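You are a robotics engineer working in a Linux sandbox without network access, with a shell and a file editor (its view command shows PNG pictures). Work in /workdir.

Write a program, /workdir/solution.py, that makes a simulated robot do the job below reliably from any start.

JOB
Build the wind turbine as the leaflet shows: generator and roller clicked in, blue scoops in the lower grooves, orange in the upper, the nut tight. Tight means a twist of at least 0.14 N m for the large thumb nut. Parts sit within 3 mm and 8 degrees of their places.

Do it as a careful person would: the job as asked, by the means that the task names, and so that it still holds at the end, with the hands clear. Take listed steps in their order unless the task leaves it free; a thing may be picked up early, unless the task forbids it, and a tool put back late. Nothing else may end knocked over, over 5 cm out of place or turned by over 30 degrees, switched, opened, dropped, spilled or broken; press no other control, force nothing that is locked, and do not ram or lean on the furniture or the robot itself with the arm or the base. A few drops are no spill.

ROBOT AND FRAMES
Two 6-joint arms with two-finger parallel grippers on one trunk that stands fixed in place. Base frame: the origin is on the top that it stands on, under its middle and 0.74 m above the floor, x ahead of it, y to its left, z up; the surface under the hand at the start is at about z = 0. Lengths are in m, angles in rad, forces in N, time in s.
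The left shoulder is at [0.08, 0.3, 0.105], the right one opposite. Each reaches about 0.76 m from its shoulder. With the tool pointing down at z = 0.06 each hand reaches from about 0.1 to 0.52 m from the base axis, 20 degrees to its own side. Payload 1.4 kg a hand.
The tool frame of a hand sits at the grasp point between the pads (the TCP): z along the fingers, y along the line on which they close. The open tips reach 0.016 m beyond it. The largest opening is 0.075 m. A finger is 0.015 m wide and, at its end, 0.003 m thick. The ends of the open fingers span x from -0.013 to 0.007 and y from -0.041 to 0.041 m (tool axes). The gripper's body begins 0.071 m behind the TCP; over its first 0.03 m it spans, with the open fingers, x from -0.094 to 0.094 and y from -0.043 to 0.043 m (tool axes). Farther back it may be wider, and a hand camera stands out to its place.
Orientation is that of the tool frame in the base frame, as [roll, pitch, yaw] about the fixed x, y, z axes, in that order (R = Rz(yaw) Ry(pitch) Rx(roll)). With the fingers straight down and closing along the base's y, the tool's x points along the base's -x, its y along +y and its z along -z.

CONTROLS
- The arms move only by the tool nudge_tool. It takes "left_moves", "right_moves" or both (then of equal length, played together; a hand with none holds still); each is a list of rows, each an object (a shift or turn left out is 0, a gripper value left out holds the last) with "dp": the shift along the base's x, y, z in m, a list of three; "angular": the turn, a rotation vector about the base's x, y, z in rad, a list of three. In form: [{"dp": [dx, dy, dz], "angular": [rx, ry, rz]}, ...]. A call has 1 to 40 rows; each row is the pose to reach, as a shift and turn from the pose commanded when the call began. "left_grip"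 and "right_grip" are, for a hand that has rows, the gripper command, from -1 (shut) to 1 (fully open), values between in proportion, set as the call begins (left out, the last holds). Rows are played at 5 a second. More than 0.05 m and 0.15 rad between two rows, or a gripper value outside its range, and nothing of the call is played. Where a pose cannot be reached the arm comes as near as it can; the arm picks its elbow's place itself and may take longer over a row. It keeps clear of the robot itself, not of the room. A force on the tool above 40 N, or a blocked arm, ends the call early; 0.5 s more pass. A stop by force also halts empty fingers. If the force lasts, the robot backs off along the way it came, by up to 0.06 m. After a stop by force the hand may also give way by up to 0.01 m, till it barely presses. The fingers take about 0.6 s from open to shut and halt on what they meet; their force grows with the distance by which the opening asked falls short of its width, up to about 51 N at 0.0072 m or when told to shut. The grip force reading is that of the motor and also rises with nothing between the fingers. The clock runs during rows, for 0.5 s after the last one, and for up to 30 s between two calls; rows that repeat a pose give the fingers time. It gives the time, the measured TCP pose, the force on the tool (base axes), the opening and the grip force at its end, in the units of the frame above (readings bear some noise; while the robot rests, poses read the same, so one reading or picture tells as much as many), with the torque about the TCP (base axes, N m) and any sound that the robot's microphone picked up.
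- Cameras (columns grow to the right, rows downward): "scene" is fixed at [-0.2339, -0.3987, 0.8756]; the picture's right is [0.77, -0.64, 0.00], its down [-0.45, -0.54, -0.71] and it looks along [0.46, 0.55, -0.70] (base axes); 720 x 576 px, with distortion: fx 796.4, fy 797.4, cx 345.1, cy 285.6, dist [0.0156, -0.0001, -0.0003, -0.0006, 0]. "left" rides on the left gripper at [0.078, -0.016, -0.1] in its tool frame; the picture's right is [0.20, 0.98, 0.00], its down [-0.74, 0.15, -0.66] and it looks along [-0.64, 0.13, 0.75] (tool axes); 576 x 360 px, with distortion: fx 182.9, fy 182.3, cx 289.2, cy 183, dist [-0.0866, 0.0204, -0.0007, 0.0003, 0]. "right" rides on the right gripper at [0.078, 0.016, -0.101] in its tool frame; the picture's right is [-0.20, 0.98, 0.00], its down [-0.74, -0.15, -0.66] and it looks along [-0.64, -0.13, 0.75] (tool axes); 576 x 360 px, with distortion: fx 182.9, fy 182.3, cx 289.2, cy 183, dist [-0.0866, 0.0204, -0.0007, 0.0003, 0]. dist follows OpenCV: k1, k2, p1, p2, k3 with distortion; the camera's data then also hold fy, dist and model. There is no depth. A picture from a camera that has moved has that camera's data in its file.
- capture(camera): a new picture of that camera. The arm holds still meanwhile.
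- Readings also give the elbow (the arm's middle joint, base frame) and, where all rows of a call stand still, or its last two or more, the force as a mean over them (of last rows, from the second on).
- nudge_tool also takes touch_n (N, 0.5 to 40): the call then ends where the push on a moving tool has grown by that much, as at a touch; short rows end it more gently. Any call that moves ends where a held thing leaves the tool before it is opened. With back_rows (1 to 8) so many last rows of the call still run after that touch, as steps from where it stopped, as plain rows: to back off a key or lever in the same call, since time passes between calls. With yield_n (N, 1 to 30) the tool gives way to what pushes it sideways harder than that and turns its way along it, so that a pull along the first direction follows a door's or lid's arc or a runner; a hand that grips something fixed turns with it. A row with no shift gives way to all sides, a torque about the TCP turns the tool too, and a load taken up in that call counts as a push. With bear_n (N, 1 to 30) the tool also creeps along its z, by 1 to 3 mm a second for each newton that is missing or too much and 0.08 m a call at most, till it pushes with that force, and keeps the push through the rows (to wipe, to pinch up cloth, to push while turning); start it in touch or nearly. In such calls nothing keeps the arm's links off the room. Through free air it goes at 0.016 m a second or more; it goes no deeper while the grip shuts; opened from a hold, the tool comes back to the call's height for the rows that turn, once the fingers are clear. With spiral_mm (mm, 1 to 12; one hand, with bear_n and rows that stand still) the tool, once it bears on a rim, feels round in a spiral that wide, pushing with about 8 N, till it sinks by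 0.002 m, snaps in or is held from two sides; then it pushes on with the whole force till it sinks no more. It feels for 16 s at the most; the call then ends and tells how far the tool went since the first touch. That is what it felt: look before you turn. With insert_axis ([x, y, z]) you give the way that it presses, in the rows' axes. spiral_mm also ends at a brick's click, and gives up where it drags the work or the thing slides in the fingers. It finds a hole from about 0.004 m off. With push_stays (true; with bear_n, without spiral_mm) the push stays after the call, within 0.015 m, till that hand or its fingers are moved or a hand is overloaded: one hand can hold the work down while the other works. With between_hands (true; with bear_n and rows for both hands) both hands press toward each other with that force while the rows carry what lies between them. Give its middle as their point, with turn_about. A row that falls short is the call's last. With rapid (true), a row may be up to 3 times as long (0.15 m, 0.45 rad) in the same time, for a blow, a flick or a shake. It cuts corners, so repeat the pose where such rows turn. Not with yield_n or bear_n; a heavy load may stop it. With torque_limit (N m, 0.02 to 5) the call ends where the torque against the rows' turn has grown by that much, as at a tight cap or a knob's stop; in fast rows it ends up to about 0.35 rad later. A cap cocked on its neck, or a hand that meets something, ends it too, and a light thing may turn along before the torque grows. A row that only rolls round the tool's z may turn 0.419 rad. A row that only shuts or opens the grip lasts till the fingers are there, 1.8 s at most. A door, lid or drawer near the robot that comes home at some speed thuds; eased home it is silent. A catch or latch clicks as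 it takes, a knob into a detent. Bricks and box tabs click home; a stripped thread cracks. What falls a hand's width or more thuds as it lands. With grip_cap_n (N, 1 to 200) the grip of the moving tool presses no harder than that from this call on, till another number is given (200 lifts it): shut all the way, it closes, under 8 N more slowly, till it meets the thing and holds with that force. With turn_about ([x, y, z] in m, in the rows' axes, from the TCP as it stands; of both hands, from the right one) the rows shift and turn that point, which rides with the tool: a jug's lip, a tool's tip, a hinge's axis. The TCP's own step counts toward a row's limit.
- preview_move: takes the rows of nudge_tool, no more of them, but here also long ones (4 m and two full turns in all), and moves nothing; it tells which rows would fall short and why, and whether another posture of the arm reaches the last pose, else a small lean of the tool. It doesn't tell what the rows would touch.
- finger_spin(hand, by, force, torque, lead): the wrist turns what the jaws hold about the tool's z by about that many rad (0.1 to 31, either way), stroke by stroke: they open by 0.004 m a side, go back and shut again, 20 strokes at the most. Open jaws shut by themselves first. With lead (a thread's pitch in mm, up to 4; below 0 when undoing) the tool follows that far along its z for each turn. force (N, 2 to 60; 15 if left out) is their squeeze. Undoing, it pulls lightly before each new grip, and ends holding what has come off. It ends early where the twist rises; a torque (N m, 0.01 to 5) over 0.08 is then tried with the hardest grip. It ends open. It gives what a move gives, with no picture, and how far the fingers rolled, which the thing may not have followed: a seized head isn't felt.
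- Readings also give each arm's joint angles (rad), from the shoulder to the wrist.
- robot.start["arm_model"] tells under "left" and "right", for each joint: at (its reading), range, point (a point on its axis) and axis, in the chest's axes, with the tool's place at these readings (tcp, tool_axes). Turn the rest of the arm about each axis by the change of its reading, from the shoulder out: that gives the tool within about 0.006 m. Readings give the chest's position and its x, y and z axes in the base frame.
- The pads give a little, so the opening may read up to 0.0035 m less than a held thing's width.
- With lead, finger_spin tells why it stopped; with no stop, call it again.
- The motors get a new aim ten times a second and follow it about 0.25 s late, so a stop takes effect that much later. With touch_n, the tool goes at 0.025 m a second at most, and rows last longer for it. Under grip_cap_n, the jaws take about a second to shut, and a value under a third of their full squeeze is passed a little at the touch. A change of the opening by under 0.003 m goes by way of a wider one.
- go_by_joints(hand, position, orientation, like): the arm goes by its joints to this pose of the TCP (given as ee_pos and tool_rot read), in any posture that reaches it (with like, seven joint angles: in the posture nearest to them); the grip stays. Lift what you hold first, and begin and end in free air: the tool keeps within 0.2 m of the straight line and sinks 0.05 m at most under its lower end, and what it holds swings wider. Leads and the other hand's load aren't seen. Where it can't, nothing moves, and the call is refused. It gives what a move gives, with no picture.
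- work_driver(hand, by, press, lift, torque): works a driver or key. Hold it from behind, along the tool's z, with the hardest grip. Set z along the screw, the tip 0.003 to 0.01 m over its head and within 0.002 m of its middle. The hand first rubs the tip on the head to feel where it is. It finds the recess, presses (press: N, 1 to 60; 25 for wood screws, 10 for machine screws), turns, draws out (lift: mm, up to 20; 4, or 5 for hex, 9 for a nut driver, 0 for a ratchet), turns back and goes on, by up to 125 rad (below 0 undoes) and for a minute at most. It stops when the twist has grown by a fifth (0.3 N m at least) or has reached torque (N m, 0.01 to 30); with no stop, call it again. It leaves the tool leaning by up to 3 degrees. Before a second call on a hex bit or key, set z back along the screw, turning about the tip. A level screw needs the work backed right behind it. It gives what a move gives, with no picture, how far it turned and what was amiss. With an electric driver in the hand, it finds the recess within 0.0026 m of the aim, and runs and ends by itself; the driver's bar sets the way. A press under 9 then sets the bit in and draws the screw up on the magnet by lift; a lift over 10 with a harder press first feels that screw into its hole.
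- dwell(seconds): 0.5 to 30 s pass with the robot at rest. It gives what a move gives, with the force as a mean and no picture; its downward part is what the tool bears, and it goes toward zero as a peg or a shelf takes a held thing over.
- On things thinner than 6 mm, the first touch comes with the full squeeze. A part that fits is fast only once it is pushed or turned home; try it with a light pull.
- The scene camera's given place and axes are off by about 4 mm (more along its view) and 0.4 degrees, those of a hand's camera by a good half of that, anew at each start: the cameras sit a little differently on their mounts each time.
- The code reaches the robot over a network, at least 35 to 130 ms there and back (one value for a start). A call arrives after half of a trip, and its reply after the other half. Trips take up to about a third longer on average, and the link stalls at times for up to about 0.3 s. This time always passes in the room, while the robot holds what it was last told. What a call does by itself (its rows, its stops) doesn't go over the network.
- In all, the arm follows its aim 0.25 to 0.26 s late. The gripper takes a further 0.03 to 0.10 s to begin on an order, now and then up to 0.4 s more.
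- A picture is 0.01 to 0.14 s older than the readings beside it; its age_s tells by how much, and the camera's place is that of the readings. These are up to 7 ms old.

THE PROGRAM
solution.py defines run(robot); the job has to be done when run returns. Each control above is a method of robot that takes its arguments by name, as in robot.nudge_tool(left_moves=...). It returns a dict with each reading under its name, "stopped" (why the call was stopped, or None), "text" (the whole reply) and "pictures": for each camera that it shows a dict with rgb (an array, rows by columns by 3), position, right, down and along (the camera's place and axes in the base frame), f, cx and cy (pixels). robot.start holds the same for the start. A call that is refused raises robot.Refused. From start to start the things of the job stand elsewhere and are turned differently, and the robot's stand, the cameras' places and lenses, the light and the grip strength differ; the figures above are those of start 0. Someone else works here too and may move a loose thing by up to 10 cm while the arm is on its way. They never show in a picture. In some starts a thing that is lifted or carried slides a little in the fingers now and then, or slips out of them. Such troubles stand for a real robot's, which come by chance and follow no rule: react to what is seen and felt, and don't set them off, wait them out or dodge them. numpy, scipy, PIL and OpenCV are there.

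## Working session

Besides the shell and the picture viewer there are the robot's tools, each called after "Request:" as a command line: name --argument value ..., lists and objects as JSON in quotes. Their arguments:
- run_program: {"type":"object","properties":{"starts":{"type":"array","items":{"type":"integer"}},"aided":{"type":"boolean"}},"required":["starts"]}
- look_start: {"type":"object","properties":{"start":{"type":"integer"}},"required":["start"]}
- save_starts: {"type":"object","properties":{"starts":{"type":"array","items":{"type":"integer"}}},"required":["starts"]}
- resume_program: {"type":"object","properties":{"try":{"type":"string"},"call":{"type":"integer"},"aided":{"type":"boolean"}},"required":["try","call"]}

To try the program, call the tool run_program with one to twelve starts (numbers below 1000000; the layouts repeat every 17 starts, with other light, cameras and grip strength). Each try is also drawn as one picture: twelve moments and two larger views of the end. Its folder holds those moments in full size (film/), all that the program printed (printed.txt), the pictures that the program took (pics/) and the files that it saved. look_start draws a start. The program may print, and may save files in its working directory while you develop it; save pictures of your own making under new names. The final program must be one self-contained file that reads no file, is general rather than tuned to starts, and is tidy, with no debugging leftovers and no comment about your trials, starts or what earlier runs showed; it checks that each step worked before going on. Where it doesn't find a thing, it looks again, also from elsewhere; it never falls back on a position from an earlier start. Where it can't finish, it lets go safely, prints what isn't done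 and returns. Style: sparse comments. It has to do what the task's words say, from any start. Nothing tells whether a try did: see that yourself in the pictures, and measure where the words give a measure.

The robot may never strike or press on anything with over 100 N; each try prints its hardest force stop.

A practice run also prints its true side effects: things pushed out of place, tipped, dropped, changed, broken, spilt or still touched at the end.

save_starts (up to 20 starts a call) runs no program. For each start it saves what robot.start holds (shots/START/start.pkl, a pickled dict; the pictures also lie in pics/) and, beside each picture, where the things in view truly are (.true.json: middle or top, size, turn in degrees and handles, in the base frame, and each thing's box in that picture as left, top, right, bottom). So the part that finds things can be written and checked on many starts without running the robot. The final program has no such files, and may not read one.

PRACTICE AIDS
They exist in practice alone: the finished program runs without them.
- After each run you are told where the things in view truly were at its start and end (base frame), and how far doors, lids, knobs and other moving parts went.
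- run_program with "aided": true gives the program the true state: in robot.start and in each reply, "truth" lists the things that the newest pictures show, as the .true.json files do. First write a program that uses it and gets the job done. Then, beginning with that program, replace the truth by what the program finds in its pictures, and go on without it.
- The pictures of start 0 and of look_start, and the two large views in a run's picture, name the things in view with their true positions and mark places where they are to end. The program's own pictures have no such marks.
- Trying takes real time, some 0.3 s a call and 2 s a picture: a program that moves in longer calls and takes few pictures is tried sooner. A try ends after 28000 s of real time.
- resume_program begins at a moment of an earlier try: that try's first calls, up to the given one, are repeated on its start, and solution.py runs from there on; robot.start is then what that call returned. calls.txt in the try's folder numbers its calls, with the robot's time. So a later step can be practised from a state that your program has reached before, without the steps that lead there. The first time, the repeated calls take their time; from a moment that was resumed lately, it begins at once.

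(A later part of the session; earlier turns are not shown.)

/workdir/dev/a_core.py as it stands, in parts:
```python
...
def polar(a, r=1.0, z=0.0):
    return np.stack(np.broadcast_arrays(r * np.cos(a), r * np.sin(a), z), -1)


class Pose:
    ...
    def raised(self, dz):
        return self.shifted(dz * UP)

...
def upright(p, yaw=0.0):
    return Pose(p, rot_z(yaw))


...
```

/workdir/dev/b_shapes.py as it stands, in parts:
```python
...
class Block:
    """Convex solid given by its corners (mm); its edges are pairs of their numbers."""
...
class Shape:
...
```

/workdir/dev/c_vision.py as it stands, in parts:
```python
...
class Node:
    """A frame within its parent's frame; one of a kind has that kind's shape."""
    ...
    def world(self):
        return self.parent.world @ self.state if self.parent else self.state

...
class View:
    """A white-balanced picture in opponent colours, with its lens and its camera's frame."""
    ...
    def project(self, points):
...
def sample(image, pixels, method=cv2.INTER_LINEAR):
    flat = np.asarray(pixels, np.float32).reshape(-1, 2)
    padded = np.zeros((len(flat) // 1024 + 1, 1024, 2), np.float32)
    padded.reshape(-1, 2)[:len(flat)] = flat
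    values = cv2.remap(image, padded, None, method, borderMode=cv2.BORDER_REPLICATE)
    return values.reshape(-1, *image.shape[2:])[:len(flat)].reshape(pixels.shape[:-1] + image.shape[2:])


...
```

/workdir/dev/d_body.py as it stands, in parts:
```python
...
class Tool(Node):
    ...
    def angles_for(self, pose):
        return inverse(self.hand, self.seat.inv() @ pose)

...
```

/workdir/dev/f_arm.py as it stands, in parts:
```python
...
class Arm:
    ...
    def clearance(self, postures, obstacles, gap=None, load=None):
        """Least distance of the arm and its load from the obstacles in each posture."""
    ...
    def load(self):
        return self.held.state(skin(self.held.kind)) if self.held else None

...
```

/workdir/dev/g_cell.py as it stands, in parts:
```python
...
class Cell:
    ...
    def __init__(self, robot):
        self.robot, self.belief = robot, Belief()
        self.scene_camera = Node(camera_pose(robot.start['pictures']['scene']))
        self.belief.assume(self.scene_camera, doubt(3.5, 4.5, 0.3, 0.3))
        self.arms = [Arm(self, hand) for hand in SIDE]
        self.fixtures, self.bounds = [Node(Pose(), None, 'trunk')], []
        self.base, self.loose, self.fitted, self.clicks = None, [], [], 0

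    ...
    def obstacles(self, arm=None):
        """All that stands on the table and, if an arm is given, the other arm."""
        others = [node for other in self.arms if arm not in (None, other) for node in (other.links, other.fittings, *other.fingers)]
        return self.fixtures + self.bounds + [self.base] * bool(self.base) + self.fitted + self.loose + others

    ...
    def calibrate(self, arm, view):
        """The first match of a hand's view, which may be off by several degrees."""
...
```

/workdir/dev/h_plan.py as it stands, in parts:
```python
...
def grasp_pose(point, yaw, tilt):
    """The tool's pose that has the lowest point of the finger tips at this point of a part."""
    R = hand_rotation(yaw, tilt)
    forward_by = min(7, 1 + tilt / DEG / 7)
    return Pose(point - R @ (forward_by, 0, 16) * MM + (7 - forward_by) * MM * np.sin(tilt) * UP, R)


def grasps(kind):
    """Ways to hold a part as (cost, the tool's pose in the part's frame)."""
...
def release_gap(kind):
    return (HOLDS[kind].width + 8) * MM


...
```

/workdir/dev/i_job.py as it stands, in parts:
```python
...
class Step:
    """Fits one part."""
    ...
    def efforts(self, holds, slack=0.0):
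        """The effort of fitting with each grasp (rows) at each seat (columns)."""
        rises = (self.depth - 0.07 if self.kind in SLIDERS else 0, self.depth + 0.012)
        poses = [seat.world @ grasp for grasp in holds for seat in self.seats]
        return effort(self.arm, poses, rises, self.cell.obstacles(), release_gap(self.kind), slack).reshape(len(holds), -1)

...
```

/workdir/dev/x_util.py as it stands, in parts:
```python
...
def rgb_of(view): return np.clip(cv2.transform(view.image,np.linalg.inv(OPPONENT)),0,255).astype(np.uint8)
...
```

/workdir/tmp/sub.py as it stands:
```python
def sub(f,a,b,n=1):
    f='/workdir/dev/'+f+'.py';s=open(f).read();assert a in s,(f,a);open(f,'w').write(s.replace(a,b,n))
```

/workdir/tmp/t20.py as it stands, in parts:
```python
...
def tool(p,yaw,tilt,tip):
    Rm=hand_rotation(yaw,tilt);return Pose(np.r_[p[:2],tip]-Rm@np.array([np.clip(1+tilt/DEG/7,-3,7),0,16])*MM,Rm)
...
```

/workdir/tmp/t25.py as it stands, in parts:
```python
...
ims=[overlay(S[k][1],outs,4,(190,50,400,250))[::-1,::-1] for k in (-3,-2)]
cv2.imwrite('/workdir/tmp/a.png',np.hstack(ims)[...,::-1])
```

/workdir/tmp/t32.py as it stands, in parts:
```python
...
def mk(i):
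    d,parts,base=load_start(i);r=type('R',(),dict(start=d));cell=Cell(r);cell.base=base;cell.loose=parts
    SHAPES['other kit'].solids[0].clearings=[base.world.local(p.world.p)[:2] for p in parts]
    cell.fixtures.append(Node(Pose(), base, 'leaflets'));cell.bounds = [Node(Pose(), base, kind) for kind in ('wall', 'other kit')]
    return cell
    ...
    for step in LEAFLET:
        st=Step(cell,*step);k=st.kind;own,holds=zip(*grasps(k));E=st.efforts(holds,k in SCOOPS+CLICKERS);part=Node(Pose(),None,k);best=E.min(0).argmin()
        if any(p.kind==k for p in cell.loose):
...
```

```bash
cd /workdir && cat > tmp/t33.py <<'EOF'
import sys;sys.path.insert(0,'/workdir/tmp')
from t32 import *
for i in range(17):
    tr={}
    for j in [k for k in SAVED if k%17==i]:
        for c in ('scene','left','right'):
            for t in json.load(open(f'/workdir/shots/{j}/pics/000_{c}.true.json'))['things']:
                if 'leaflet' in t['name']: tr[t['name']]=t
    print(i,*[f"{n[:5]} {((np.array(t['centre'][:2])-SH[i])*1e3).round()} {t['yaw']:.0f} {t['size'] if i<1 else ''}" for n,t in sorted(tr.items())])
for i in (3,16):
    cell=mk(i);cell.loose=[];a=cell.arms[0];cell.fitted=[Node(upright(.058*UP),cell.base,'plate')];st=Step(cell,'blue')
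    own,holds=zip(*grasps('blue'));w=st.efforts(holds,1).min(0).argmax();seat=st.seats[w];print(i,round(seat.world.yaw/DEG))
    for side in (-1,1):
        for tilt in (0,5,10,15,20,30,40,50):
            row=[]
            for arc in np.arange(-60,61,15)*DEG:
                g=seat.world@grasp_pose(polar(arc,.017,.042),arc+side*np.pi/2,tilt*DEG);qs=[a.tool.angles_for(g.raised(h)) for h in (0,.018)];room=min(map(a.tool.room,qs))
                row.append(f'{room*100:3.0f}/{a.clearance(qs,cell.obstacles(),.01).min()*1e3:<3.0f}' if room>0 else '   .   ')
            if any('/' in r for r in row): print(side,tilt,*row)
EOF
python3 tmp/t33.py
```

```text
0
1
2
3
4
5
6
7
8
9
10
11
12
13
14
15
16
3 0
-1 0   4/8     0/12     .       .       .       .       .       .       .   
-1 5   1/3     2/5     3/8     3/11    5/13    6/12    7/8     9/4    10/-0 
-1 10    .      3/-1    7/1    12/3    15/6    19/5    21/1    22/-3   22/-5 
-1 15    .      3/-6   12/-6   19/-4   26/-0   31/-2   34/-6   35/-8   34/-8 
-1 20    .      4/-8   16/-10  27/-10  36/-6   43/-7   47/-11  48/-11  46/-8 
-1 30    .      3/-5   23/-9   41/-12  55/-15  66/-9   71/-10  72/-7   69/-8 
-1 40    .      0/-0   29/-7   55/-9   75/-13  89/-8   96/-7   97/-3   92/-8 
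-1 50    .       .     34/-1   70/-8   89/-14  94/-8   86/-1   84/-3   87/-8 
1 0   0/-4    4/-7    6/-10    .       .       .       .       .       .   
1 5   2/-2    1/-6    1/-7     .       .       .       .       .       .   
1 10   3/-1     .       .       .       .       .       .       .       .   
1 15   4/2      .       .       .       .       .       .       .       .   
1 20   4/5      .       .       .       .       .       .       .       .   
1 30   4/11     .       .       .       .       .       .       .       .   
1 40   1/16     .       .       .       .       .       .       .       .   
16 120
-1 0   3/8     1/12     .       .      0/17    2/14    4/11    6/6     8/0  
-1 5   8/3    10/5    11/8    12/11   13/13   14/12   15/8    15/4    14/-0 
-1 10  14/-2   18/-1   21/1    24/3    25/6    26/5    25/1    23/-3   20/-5 
-1 15  19/-4   26/-6   31/-6   35/-4   37/-0   37/-2   35/-6   31/-8   26/-8 
-1 20  24/-3   34/-8   41/-10  47/-10  49/-6   49/-7   46/-11  40/-11  31/-8 
-1 30  33/-1   49/-5   61/-9   69/-12  73/-15  72/-9   66/-10  56/-7   41/-8 
-1 40  42/5    64/-0   82/-7   92/-9   97/-13  95/-8   87/-7   72/-3   51/-8 
-1 50  49/10   79/6    95/-1   84/-8   78/-14  78/-8   84/-1   85/-3   60/-8 
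1 0  11/-4     .       .       .       .       .       .       .      3/-8 
1 5   5/-2     .       .       .       .       .       .       .       .   
```

```bash
cd /workdir && cat > tmp/t34.py <<'EOF'
import sys;sys.path.insert(0,'/workdir/tmp')
from t32 import *
ims=[]
for i,c in ((4,'scene'),(4,'right'),(15,'scene')):
    cell=mk(i);pic=cell.robot.start['pictures'][c];v=View(pic,cell.scene_camera if c=='scene' else cell.arms[1].camera)
    if c!='scene': cell.calibrate(cell.arms[1],v);print(cell.arms[1].calibrated)
    b=cell.base.world.p;x,y=np.meshgrid(np.arange(.42,.0,-.001),np.arange(.3,-.7,-.001),indexing='ij')
    im=sample(rgb_of(v),v.project(np.stack([x,y,0*x],-1)+b)).copy()
    for k in range(20,420,100): im[k,::4]=255;cv2.putText(im,str(420-k),(0,k),0,.4,(255,255,0))
    for k in range(0,1000,100): im[::4,k]=255;cv2.putText(im,str(300-k),(k,415),0,.4,(255,255,0))
    ims.append(im)
cv2.imwrite('/workdir/tmp/a.png',np.vstack(ims)[...,::-1])
EOF
python3 tmp/t34.py && echo ok
```

```text
True
ok
```

View /workdir/tmp/a.png

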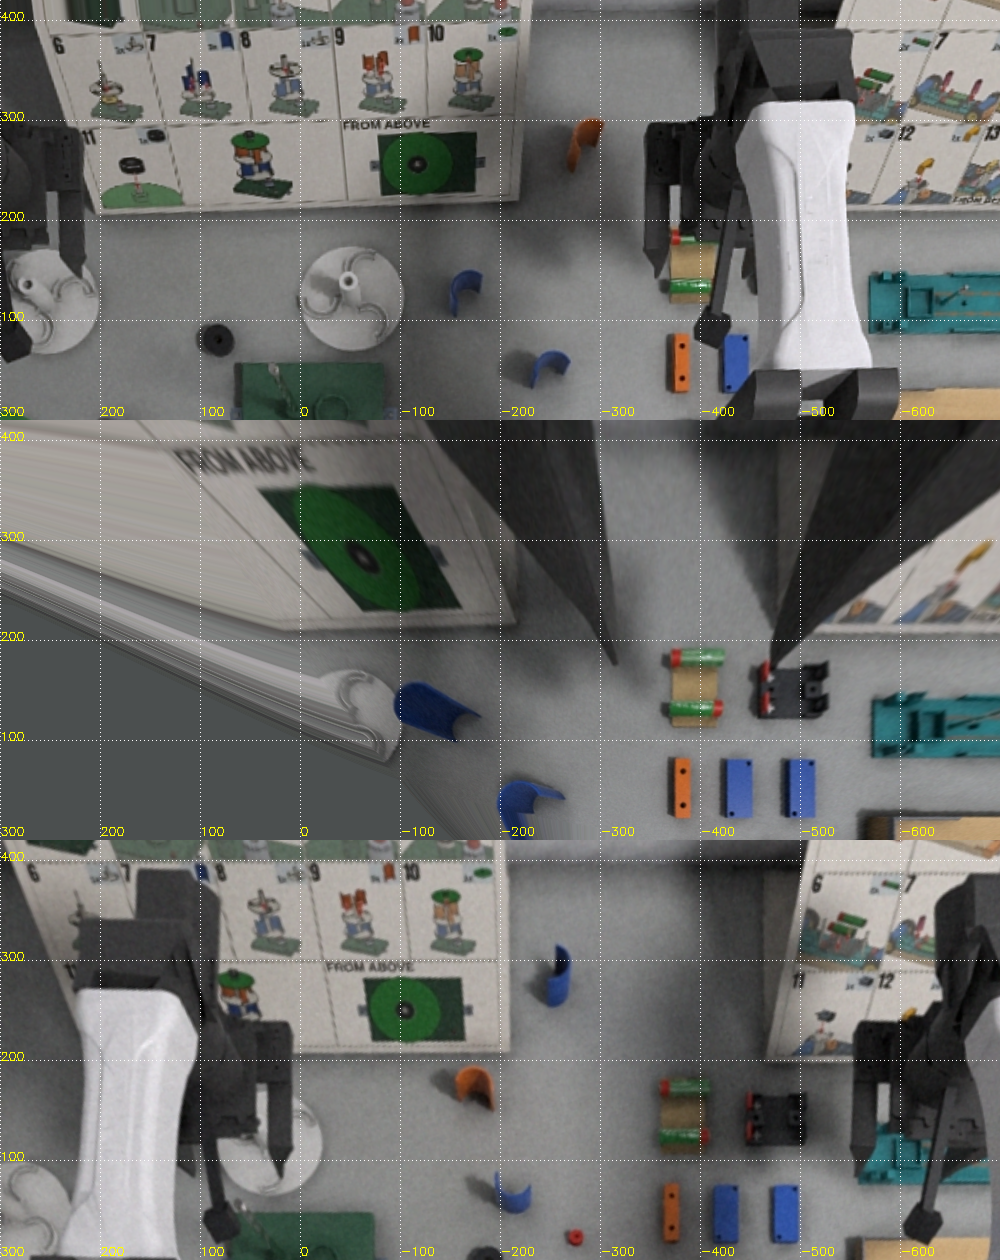

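```bash
cd /workdir && PYTHONPATH=tmp python3 - <<'EOF'
from sub import sub
sub('b_shapes',"Shape(Block('unknown', [(x, y, z) for x in (-245, 900) for y, z in ((205, 0), (205, 8), (370, 260), (420, 260), (420, 0))]))",
"Shape(*(Block('unknown', [(x, *yz) for x in ends for yz in ((205, 0), (205, 8), (370, 260), (420, 260), (420, 0))])\n                             for ends in ((-245, 245), (440, 900))))")
sub('h_plan',"(30, 0, 20, 40, 10), 30)","(30, 7, 40, 20, 0, 52), 30)")
sub('h_plan',"(30, 20, 40, 10), 30)","(30, 40, 20, 10, 52), 30)")
sub('h_plan',"yield 0.4 * rank + arc ** 2","yield 0.3 * rank + arc ** 2")
sub('h_plan',"for column in postures]) - 0.04 * slack\n","for column in postures])\n")
sub('h_plan',".min(1) - 3 * MM * slack\n",".min(1)\n")
sub('h_plan',"np.flatnonzero(room > 0.04)","np.flatnonzero(room > 0.04 * slack)")
sub('h_plan',"free > 2 * MM,","free > 2.5 * MM * slack,")
sub('h_plan',"gap, slack=0.0)","gap, slack=1.0)")
sub('i_job',"def efforts(self, holds, slack=0.0)","def efforts(self, holds, slack=0.5)")
sub('i_job',"self.efforts(holds, self.kind in SCOOPS + CLICKERS)","self.efforts(holds, 1.5)")
EOF
sed -i 's/st.efforts(holds,k in SCOOPS+CLICKERS)/st.efforts(holds,1.5)/' tmp/t32.py
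cat > tmp/t33.py <<'EOF'
import sys;sys.path.insert(0,'/workdir/tmp')
from t32 import *
for i in (3,16):
  cell=mk(i);cell.loose=[];a=cell.arms[0]
  for k in CLICKERS:
    st=Step(cell,k);print(i,k)
    for tilt in (-10,0,10,20):
        row=[]
        for yaw in range(-140,-19,10):
            g=Pose(st.seats[0].world.p)@grasp_pose(HOLDS[k].tip*MM*UP,yaw*DEG,tilt*DEG);qs=[a.tool.angles_for(g.raised(h)) for h in (0,st.depth+.012)];room=min(map(a.tool.room,qs))
            row.append(f'{room*100:3.0f}/{a.clearance(qs,cell.obstacles(),release_gap(k)).min()*1e3:<3.0f}' if room>0 else '   .   ')
        print(f'{tilt:3}',*row)
    cell.fitted=[Node(st.seats[0].state,cell.base,k)]
EOF
python3 tmp/t33.py; (python3 tmp/t32.py 3 4 5 > tmp/o0 2>&1 & python3 tmp/t32.py 9 15 16 > tmp/o1 2>&1; wait); cat tmp/o0 tmp/o1
```

```text
3 generator
-10  35/4    28/-0   23/-5   17/-8   12/-2    7/4     3/4      .       .       .       .      1/4     5/4  
  0  36/5    35/3    33/-3   32/-8   30/-4   29/1    28/5    27/5    27/5    26/5    27/5    27/5    28/1  
 10  36/-6   39/-1   42/1    45/-5   47/-8   49/-2   51/4    52/5    52/4    52/-1   52/-6   51/-10  50/-14
 20  35/-21  43/-15  50/-14  57/-16  64/-16  69/-17  73/-16  76/-16  78/-14  78/-15  77/-21  74/-17  71/-14
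3 roller
-10  26/3    20/-0   14/-5    8/-8    2/-2     .       .       .       .       .       .       .       .   
  0  28/5    26/3    24/-3   23/-8   21/-4   20/1    19/5    18/5    18/5    17/5    18/5    18/5    19/1  
 10  28/-6   31/-1   34/1    36/-5   38/-8   40/-2   42/4    43/6    44/4    44/-1   43/-6   43/-10  41/-14
 20  26/-21  34/-15  42/-9   49/-6   55/-8   60/-9   64/-8   67/-6   69/-9   69/-15  68/-21  66/-17  62/-14
16 generator
-10    .       .       .       .      7/-2   26/4    44/4    49/4    44/4    40/4    36/4    32/4    29/4  
  0    .       .       .       .       .     17/1    35/5    47/5    46/5    45/5    45/5    44/5    43/1  
 10    .       .       .       .       .      7/-2   25/4    42/5    46/4    49/-1   52/-6   55/-10  57/-14
 20    .       .       .       .       .       .     13/-16  32/-16  45/-14  52/-15  58/-21  65/-17  70/-14
16 roller
-10    .       .       .       .      7/-2   26/3    44/3    40/3    36/3    31/3    27/3    24/3    20/3  
  0    .       .       .       .       .     17/1    35/5    38/5    37/5    37/5    36/5    35/5    34/1  
 10    .       .       .       .       .      7/-2   25/4    34/6    37/4    40/-1   43/-6   46/-10  48/-14
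 20    .       .       .       .       .       .     13/-8   29/-6   36/-9   43/-15  49/-21  56/-17  61/-14
3 gen 10.6R, rol 2.4, bea 2.2, whe 1.5, pla 2.1, blu 2.4, blu 3.2, blu 7.6L, pla 1.6, ora 1.6, ora 2.5, ora 6.6L, dis 2.7, nut 1.8 3
4 gen 2.5, rol 2.9, bea 1.6, whe 1.6, pla 2.1, blu 2.6, blu 4.5, blu 6.9L, pla 1.8, ora 1.7, ora 1.8, ora 10.7R, dis 2.6, nut 3.0 2
5 gen 2.9, rol 7.4L, bea 2.1, whe 1.3, pla 1.9, blu 1.7, blu 2.7, blu 7.8L, pla 1.6, ora 1.6, ora 1.6, ora 1.7, dis 2.6, nut 2.6 2
9 gen 2.6, rol 10.3R, bea 1.6, whe 1.4, pla 2.0, blu 1.7, blu 7.0L, blu 8.2L, pla 1.7, ora 1.7, ora 2.1, ora 3.2, dis 2.6, nut 1.8 3
15 gen 2.7, rol 2.6, bea 1.7, whe 1.5, pla 2.0, blu 2.3, blu 2.6, blu 9.5L, pla 1.9, ora 1.9, ora 2.3, ora 4.6, dis 2.6, nut 1.7 2
16 gen 2.6, rol 2.9, bea 1.9, whe 1.1, pla 1.9, blu 2.2, blu 2.8, blu 3.7, pla 1.7, ora 1.6, ora 3.0, ora 6.1L, dis 2.3, nut 1.8 2
```

```bash
cd /workdir && ls && wc -l dev/*.py && cat solution.py && cat dev/a_core.py dev/b_shapes.py
```

```text
dev
dev_old
pics
runs
shots
solution.py
start0
tmp
   165 dev/a_core.py
   220 dev/b_shapes.py
   271 dev/c_vision.py
    96 dev/d_body.py
   150 dev/e_find.py
   203 dev/f_arm.py
   191 dev/g_cell.py
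   128 dev/h_plan.py
   350 dev/i_job.py
    29 dev/x_ba.py
   109 dev/x_dev.py
    55 dev/x_fake.py
    34 dev/x_probe.py
     8 dev/x_sheet.py
    47 dev/x_util.py
  2056 total
import sys
sys.path.insert(0,'/workdir/dev')
from x_dev import devrun
def run(robot): devrun(robot)
"""Builds the wind turbine kit in the order of its leaflet."""
import collections
import functools
import itertools

import cv2
import numpy as np
from scipy.sparse.csgraph import dijkstra
from scipy.spatial import ConvexHull
from scipy.spatial.distance import cdist
from scipy.spatial.transform import Rotation

debug = note = lambda *a: None
MM = 0.001
DEG = np.pi / 180
UP = np.array([0.0, 0.0, 1.0])


# ---------------------------------------------------------------- geometry

def rot_x(a):
    c, s = np.cos(a), np.sin(a)
    return np.array([[1, 0, 0], [0, c, -s], [0, s, c]])


def rot_y(a):
    c, s = np.cos(a), np.sin(a)
    return np.array([[c, 0, s], [0, 1, 0], [-s, 0, c]])


def rot_z(a):
    c, s = np.cos(a), np.sin(a)
    return np.array([[c, -s, 0], [s, c, 0], [0, 0, 1]])


def rot_exp(v):
    return cv2.Rodrigues(np.array(v, float))[0]


def rot_log(R):
    return Rotation.from_matrix(R).as_rotvec()


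def wrap(a, period=2 * np.pi):
    return (a + period / 2) % period - period / 2


def norm(v):
    return np.sqrt(np.sum(np.square(v), axis=-1))


def unit(v):
    return v / np.maximum(norm(v), 1e-12)[..., None]


def heading(v):
    return np.arctan2(v[1], v[0])


def polar(a, r=1.0, z=0.0):
    return np.stack(np.broadcast_arrays(r * np.cos(a), r * np.sin(a), z), -1)


class Pose:
    def __init__(self, p=(0, 0, 0), R=None):
        self.p = np.array(p, float)
        self.R = np.eye(3) if R is None else R

    def __matmul__(self, other):
        return Pose(self.p + self.R @ other.p, self.R @ other.R)

    def __call__(self, points):
        return np.asarray(points, float) @ self.R.T + self.p

    def inv(self):
        return Pose(-self.p @ self.R, self.R.T)

    def local(self, points):
        return (points - self.p) @ self.R

    def shifted(self, d):
        return Pose(self.p + d, self.R)

    def raised(self, dz):
        return self.shifted(dz * UP)

    def plus(self, step):
        """Shift by step[:3] and turn about the own origin by step[3:], both in outer axes."""
        return Pose(self.p + step[:3], rot_exp(step[3:]) @ self.R)

    def minus(self, other):
        return np.r_[self.p - other.p, rot_log(self.R @ other.R.T)]

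    @property
    def yaw(self):
        return heading(self.R[:, 0])

    @property
    def lean(self):
        return np.arccos(np.clip(self.R[2, 2], -1, 1))


def upright(p, yaw=0.0):
    return Pose(p, rot_z(yaw))


# -------------------------------------------------------------- kinematics

FINGERS_DOWN = np.diag([-1.0, 1.0, -1.0])
LINKS = np.array([[0.02, 0, 0], [0, 0, 0.264], [0.245, 0, 0.06], [0, 0, -0.074], [0, 0, 0], [-0.044, 0, -0.1663]])
JOINT_AXES = (2, 1, 1, 1, 0, 2)
JOINT_LOW = np.array([-2.58, -1.536, -1.536, -3.107, -1.536, -2.059])
JOINT_HIGH = np.array([2.58, 2.059, 1.483, -0.035, 1.536, 2.059])
SIDE = {'left': 1, 'right': -1}


def hand_rotation(yaw, tilt):
    """Pads upright, the camera looking along yaw, the fingers leaning that way by tilt."""
    return rot_z(yaw) @ rot_y(-tilt) @ FINGERS_DOWN


def arm_root(hand):
    return np.array([0.06, 0.3 * SIDE[hand], 0.105])


def forward(hand, q):
    """Tool pose, joint points and joint axes."""
    p, R = arm_root(hand), np.eye(3)
    points, axes = np.empty((6, 3)), np.empty((6, 3))
    for j, axis in enumerate(JOINT_AXES):
        points[j], axes[j] = p, R[:, axis]
        R = R @ (rot_x, rot_y, rot_z)[axis](q[j])
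        p = p + R @ LINKS[j]
    return Pose(p, R @ FINGERS_DOWN), points, axes


def inverse(hand, pose):
    """Joint angles with the elbow up, or None beyond reach. Limits are not applied."""
    R = pose.R @ FINGERS_DOWN
    wrist = pose.p - R @ LINKS[5] - arm_root(hand)
    q1 = heading(wrist)
    M = rot_z(-q1) @ R
    pitch, q5, q6 = np.arctan2(M[0, 2], M[2, 2]), -np.arcsin(np.clip(M[1, 2], -1, 1)), np.arctan2(M[1, 0], M[1, 1])
    r = np.hypot(wrist[0], wrist[1]) - LINKS[0, 0] - LINKS[3, 2] * np.sin(pitch)
    z = wrist[2] - LINKS[3, 2] * np.cos(pitch)
    upper, fore = norm(LINKS[1]), norm(LINKS[2])
    cosine = (r * r + z * z - upper ** 2 - fore ** 2) / (2 * upper * fore)
    if abs(cosine) >= 1:
        return None
    bend = np.arccos(cosine)
    q2 = np.arctan2(r, z) - np.arctan2(fore * np.sin(bend), upper + fore * cosine)
    q3 = bend - np.arctan2(LINKS[2, 0], LINKS[2, 2])
    return np.array([q1, q2, q3, pitch - q2 - q3, q5, q6])


def joint_room(q):
    """Least distance to a joint's end or to the outstretched elbow."""
    if q is None:
        return -1.0
    return min(np.min(q - JOINT_LOW), np.min(JOINT_HIGH - q), q[2] + 1.05)


def jacobian(hand, q, point=None):
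    pose, points, axes = forward(hand, q)
    return np.vstack([np.cross(axes, (pose.p if point is None else point) - points).T, axes.T])
from a_core import *


# ------------------------------------------------------------------ shapes

COLOURS = {
    'table': (140, 140, 140), 'pine': (52, 92, 70), 'green': (45, 120, 50), 'blue': (40, 70, 145),
    'orange': (180, 92, 35), 'yellow': (210, 172, 42), 'red': (150, 35, 30), 'black': (38, 38, 38),
    'white': (190, 190, 190), 'groove': (135, 135, 135), 'slate': (105, 122, 145), 'steel': (130, 130, 130),
    'brass': (140, 120, 70), 'hole': (45, 45, 45), 'finger': (55, 55, 55), 'unknown': (100, 100, 100),
}
PAINT = {name: i for i, name in enumerate(COLOURS)}
OPPONENT = np.array([[1 / 3, 1 / 3, 1 / 3], [0.7071, -0.7071, 0], [0.4082, 0.4082, -0.8165]], np.float32)
SHADES = np.array(list(COLOURS.values())) @ OPPONENT.T


def spread(length, step, least):
    n = int(np.clip(length / step, least, 70))
    return (np.arange(n) + 0.5) / n


def straight(a, b, out, step):
    s = spread(norm(b - a), step, 1)[:, None]
    return a + s * (b - a), np.tile(unit(b - a), (len(s), 1)), np.tile(out, (len(s), 1))


class Round:
    """Upright cylinder, tube or half tube (mm). Its edges: T top, B bottom, t and b inner, S sides, E ends."""

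    def __init__(self, paint, radius, z0, z1, edges='', bore=0.0, at=(0, 0), facing=None):
        self.paint, self.edges, self.facing = PAINT[paint], edges, facing
        self.radius, self.bore, self.z0, self.z1 = radius * MM, bore * MM, z0 * MM, z1 * MM
        self.at = np.array([at[0], at[1], 0]) * MM
        self.corners = self.at + np.array([[-self.radius, -self.radius, self.z0], [self.radius, self.radius, self.z1]])

    def covers(self, x, y):
        return True if self.facing is None else x * np.cos(self.facing) + y * np.sin(self.facing) >= 0

    def distance(self, points):
        x, y, z = ((points - self.at) @ rot_z(self.facing or 0)).T
        if self.facing is None:
            side = np.hypot(x, y) - self.radius
        else:
            middle = (self.radius + self.bore) / 2
            side = np.where(x > 0, np.abs(np.hypot(x, y) - middle), np.hypot(x, np.abs(y) - middle))
            side = side - (self.radius - middle)
        over = np.maximum(z - self.z1, self.z0 - z)
        return np.hypot(np.maximum(side, 0), np.maximum(over, 0)) + np.minimum(np.maximum(side, over), 0)

    def depth(self, eye, rays):
        ex, ey, ez = eye - self.at
        dx, dy, dz = rays.T
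        a, b = dx * dx + dy * dy + 1e-12, ex * dx + ey * dy
        t = ((self.z1 if ez > self.z0 else self.z0) - ez) / (dz + 1e-12)
        x, y = ex + t * dx, ey + t * dy
        rr = x * x + y * y
        best = np.where((rr <= self.radius ** 2) & (rr >= self.bore ** 2) & (t > 0) & self.covers(x, y), t, np.inf)
        for r in (self.radius, self.bore) if self.bore else (self.radius,):
            disc = b * b - a * (ex * ex + ey * ey - r * r)
            root = np.sqrt(np.abs(disc))
            for sign in (-1, 1) if self.bore else (-1,):
                t = (sign * root - b) / a
                z = ez + t * dz
                hit = (disc > 0) & (t > 0) & (t < best) & (z >= self.z0) & (z <= self.z1)
                best = np.where(hit & self.covers(ex + t * dx, ey + t * dy), t, best)
        return best

    def arc(self, step):
        span = 2 * np.pi if self.facing is None else np.pi
        return (self.facing or 0) + span * (spread(self.radius * span, step, 10) - 0.5)

    def curves(self, eye, step):
        """Edges as (points, tangents, directions out of the solid)."""
        a = self.arc(step)
        for key, r, z, out, up in (('T', self.radius, self.z1, 1, 1), ('B', self.radius, self.z0, 1, 0),
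                                   ('t', self.bore, self.z1, -1, 1), ('b', self.bore, self.z0, -1, 0)):
            if key in self.edges and r > step / 2:
                yield self.at + polar(a, r, z), polar(a + np.pi / 2), polar(a, out, up)
        posts = []
        away = np.hypot(*(eye - self.at)[:2])
        if 'S' in self.edges and away > self.radius:
            for a in heading(eye - self.at) + np.arccos(self.radius / away) * np.array([-1, 1]):
                if self.covers(np.cos(a), np.sin(a)):
                    posts.append((polar(a, self.radius), polar(a)))
        if 'E' in self.edges:
            for a in self.facing + np.array([-np.pi, np.pi]) / 2:
                posts += [(polar(a, r), polar(a, out) - polar(self.facing))
                          for r, out in ((self.radius, 1), (self.bore, -1))]
        for foot, out in posts:
            yield straight(self.at + foot + self.z0 * UP, self.at + foot + self.z1 * UP, out, step)


class Block:
    """Convex solid given by its corners (mm); its edges are pairs of their numbers."""

    def __init__(self, paint, corners, edges=()):
        self.paint, self.corners, self.edges = PAINT[paint], np.array(list(corners)) * MM, edges
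        self.planes = np.unique(ConvexHull(self.corners).equations.round(7), axis=0)

    def distance(self, points):
        return (points @ self.planes[:, :3].T + self.planes[:, 3]).max(1)

    def depth(self, eye, rays):
        rate = rays @ self.planes[:, :3].T + 1e-12
        t = -(self.planes[:, :3] @ eye + self.planes[:, 3]) / rate
        enter, leave = np.where(rate < 0, t, -np.inf).max(1), np.where(rate > 0, t, np.inf).min(1)
        return np.where((enter < leave) & (enter > 0), enter, np.inf)

    def curves(self, eye, step):
        for i, j in self.edges:
            a, b = self.corners[i], self.corners[j]
            faces = np.abs(self.planes @ np.r_[(a + b) / 2, 1]) < 1e-6
            yield straight(a, b, self.planes[faces, :3].sum(0), step)


class Clutter(Block):
    """A region that is taken up by other things, except round the places where parts have stood."""

    def __init__(self, *sides):
        super().__init__('unknown', itertools.product(*sides))
        self.clearings = [np.zeros(2)]

    def distance(self, points):
        return np.maximum(super().distance(points), 0.05 - cdist(points[:, :2], self.clearings).min(1))


class Balls:
    """Rough bulk of the robot's parts (m)."""
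    paint = PAINT['unknown']

    def __init__(self, centres, radii):
        self.centres, self.radii = centres, radii
        self.corners = np.vstack([centres - radii[:, None], centres + radii[:, None]])

    def distance(self, points):
        return (cdist(points, self.centres) - self.radii).min(1)

    def depth(self, eye, rays):
        along = rays @ (self.centres - eye).T
        inside = along ** 2 - norm(self.centres - eye) ** 2 + self.radii ** 2
        return np.where((inside > 0) & (along > 0), along, np.inf).min(1)


def box(paint, xs, ys, zs, edges=()):
    return Block(paint, itertools.product(xs, ys, zs), edges)


class Shape:
    def __init__(self, *solids):
        self.solids = solids
        corners = np.vstack([s.corners for s in solids])
        self.middle = (corners.min(0) + corners.max(0)) / 2
        self.size = norm(corners.max(0) - self.middle)
        self.radius, self.height = corners[:, 0].max(), corners[:, 2].max()


DIM = dict(
    bx0=-54.3, bx1=84.3, by=49.4, bz=15.2, boss_r=8, boss_z=37, shaft_r=3.95, shaft_z=195, sock_x=35, sock_r=17, sock_b=14.5,
    sock_z=21, led_x=69.5, led_y=-34, led_r=2.4, led_z=27,
    gen_r=13.6, gen_z=23.1, gen_foot=2, col_r=3.4, col_z=24.5, pin_r=1.2, pin_z=35,
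    rol_r=6.7, rol_z=11.8, rol_h=1.7,
    bea_r=11, bea_z=8, seal_o=9.1, seal_i=6.3, bea_h=4.3,
    whe_r=27.9, whe_z=8.7, whe_y=25.1, whe_yz=8.9, whe_hub=9, whe_top=12.9, whe_h=4,
    pla_r=52, pla_z=2.9, hub_r=9, hub_z=56, pla_h=4, gro_c=30, gro_z=8.8, gro_o=18.8, gro_i=15.2,
    sco_r=17.9, sco_i=16.1, sco_z=52,
    dis_r=52, dis_z=2.4, dis_hub=9, dis_top=14, dis_h=3.9,
    nut_r=14.7, nut_z=15, nut_h=4, bz0=1.2, sco_0=.9, rol_0=1, whe_0=.7, pla_0=1.3, dis_0=1.4, nut_0=1,
    fin_z=14.0, fin_zb=14.4, fin_f=7, fin_b=-4.8, fin_t=2.3, fin_B=-29.5, fin_T=7.45, fin_F=7.2, fin_y=-0.25, fin_Y=0.25)
BOX_EDGES = [(i, i + bit) for i in range(8) for bit in (1, 2, 4) if not i & bit]
THIRDS = np.arange(3) * 2 * np.pi / 3


def make_shapes(D):
    d = type('D', (), D)
    def scoop(paint):
        return Shape(Round(paint, d.sco_r, d.sco_0, d.sco_z, 'TBtbSE', d.sco_i, facing=0))
    def finger(side):
        tip = [(d.fin_b, d.fin_y, d.fin_zb), (d.fin_b, d.fin_t, d.fin_zb), (d.fin_f, d.fin_y, d.fin_z), (d.fin_f, d.fin_t, d.fin_z),
               (d.fin_B, d.fin_Y, -15), (d.fin_B, d.fin_T, -15), (d.fin_F, d.fin_Y, -15), (d.fin_F, d.fin_T, -15)]
        root = tip[4:] + [(x, y, z) for z in (-52, -72) for x in (-58, 7) for y in (2, 24)]
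        return Shape(Block('finger', np.array(tip) * (1, side, 1), ((0, 4), (3, 7), (0, 2), (2, 3))),
                     Block('unknown', np.array(root) * (1, side, 1)))
    return {
        'base': Shape(box('pine', (d.bx0, d.bx1), (-d.by, d.by), (d.bz0, d.bz), BOX_EDGES), Round('pine', d.boss_r, d.bz, d.boss_z),
                      Round('steel', d.shaft_r, d.boss_z, d.shaft_z, 'ST'),
                      Round('pine', d.sock_r, d.bz, d.sock_z, '', d.sock_b, (d.sock_x, 0)),
                      Round('red', d.led_r, d.bz, d.led_z, 'S', at=(d.led_x, d.led_y)), box('unknown', (-73, 103), (-11, 11), (0, 3))),
        'generator': Shape(Round('slate', d.gen_r, d.gen_foot, d.gen_z, 'TBS'), Round('black', d.gen_r - .1, 0, d.gen_foot),
                           Round('brass', d.col_r, d.gen_z, d.col_z, 'TB'), Round('steel', d.pin_r, d.col_z, d.pin_z)),
        'roller': Shape(Round('red', d.rol_r, d.rol_0, d.rol_z, 'TBS'), Round('hole', d.rol_h, 2, d.rol_z + .05, 'T')),
        'bearing': Shape(Round('steel', d.bea_r, 0, d.bea_z), Round('black', d.seal_o, 1, d.bea_z + .05, 'Tt', d.seal_i),
                         Round('black', d.bea_h, 1, d.bea_z + .05)),
        'wheel': Shape(Round('black', d.whe_r, d.whe_0, d.whe_z, 'TBS'), Round('yellow', d.whe_y, 1, d.whe_yz, 'T'),
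                       Round('yellow', d.whe_hub, 1, d.whe_top), Round('hole', d.whe_h, 1, d.whe_top + .05, 'T')),
        'plate': Shape(Round('white', d.pla_r, d.pla_0, d.pla_z, 'TB'), Round('white', d.hub_r, 0, d.hub_z, 'TS'),
                       Round('hole', d.pla_h, 1, d.hub_z + .05, 'T'),
                       *(Round('white', 20.5, 3, d.gro_z, '', 13.5, polar(a, d.gro_c), a + np.pi / 2) for a in THIRDS),
                       *(Round('groove', d.gro_o, 3, d.gro_z + .05, 'Tt', d.gro_i, polar(a, d.gro_c), a + np.pi / 2) for a in THIRDS)),
        'blue': scoop('blue'), 'orange': scoop('orange'),
        'disc': Shape(Round('green', d.dis_r, d.dis_0, d.dis_z, 'TB'), Round('green', d.dis_hub, 0, d.dis_top, 'TS'),
                      Round('hole', d.dis_h, 1, d.dis_top + .05, 'T')),
        'nut': Shape(Round('black', d.nut_r, d.nut_0, d.nut_z, 'TBS')),
        'finger+': finger(1), 'finger-': finger(-1),
    }


SHAPES = make_shapes(DIM)
SHAPES['palm'] = Shape(box('unknown', (-94, 8), (-45, 45), (-95, -64)), Round('unknown', 30, -220, -95, at=(-44, 0)))
SHAPES['leaflets'] = Shape(*(Block('unknown', [(x, *yz) for x in ends for yz in ((205, 0), (205, 8), (370, 260), (420, 260), (420, 0))])
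                             for ends in ((-245, 245), (440, 900))))
SHAPES['wall'] = Shape(box('unknown', (-600, -490), (-600, 600), (0, 900)))
SHAPES['other kit'] = Shape(Clutter((345, 900), (-125, 190), (0, 56)))
SHAPES['trunk'] = Shape(Round('unknown', 53, 0, 30), Round('unknown', 42, 30, 60),
                        Balls(np.linspace((0, 0, 0.08), (-0.16, 0, 0.54), 20), np.full(20, 0.03)),
                        Balls(np.array([(-0.16, 0, 0.6), (-0.115, 0, 0.68)]), np.array([0.04, 0.06])),
                        *(Round('unknown', 45, 0, 80, at=(60, y)) for y in (-300, 300)),
                        *(box('unknown', (20, 100), (y - 103, y + 103), (0, 22)) for y in (-300, 300)))
ROUND = ('generator', 'roller', 'bearing', 'wheel', 'disc', 'nut')
GROOVE = upright((0.030, 0, 0.003), np.pi / 2)
GROOVE_DEPTH = 0.006
```

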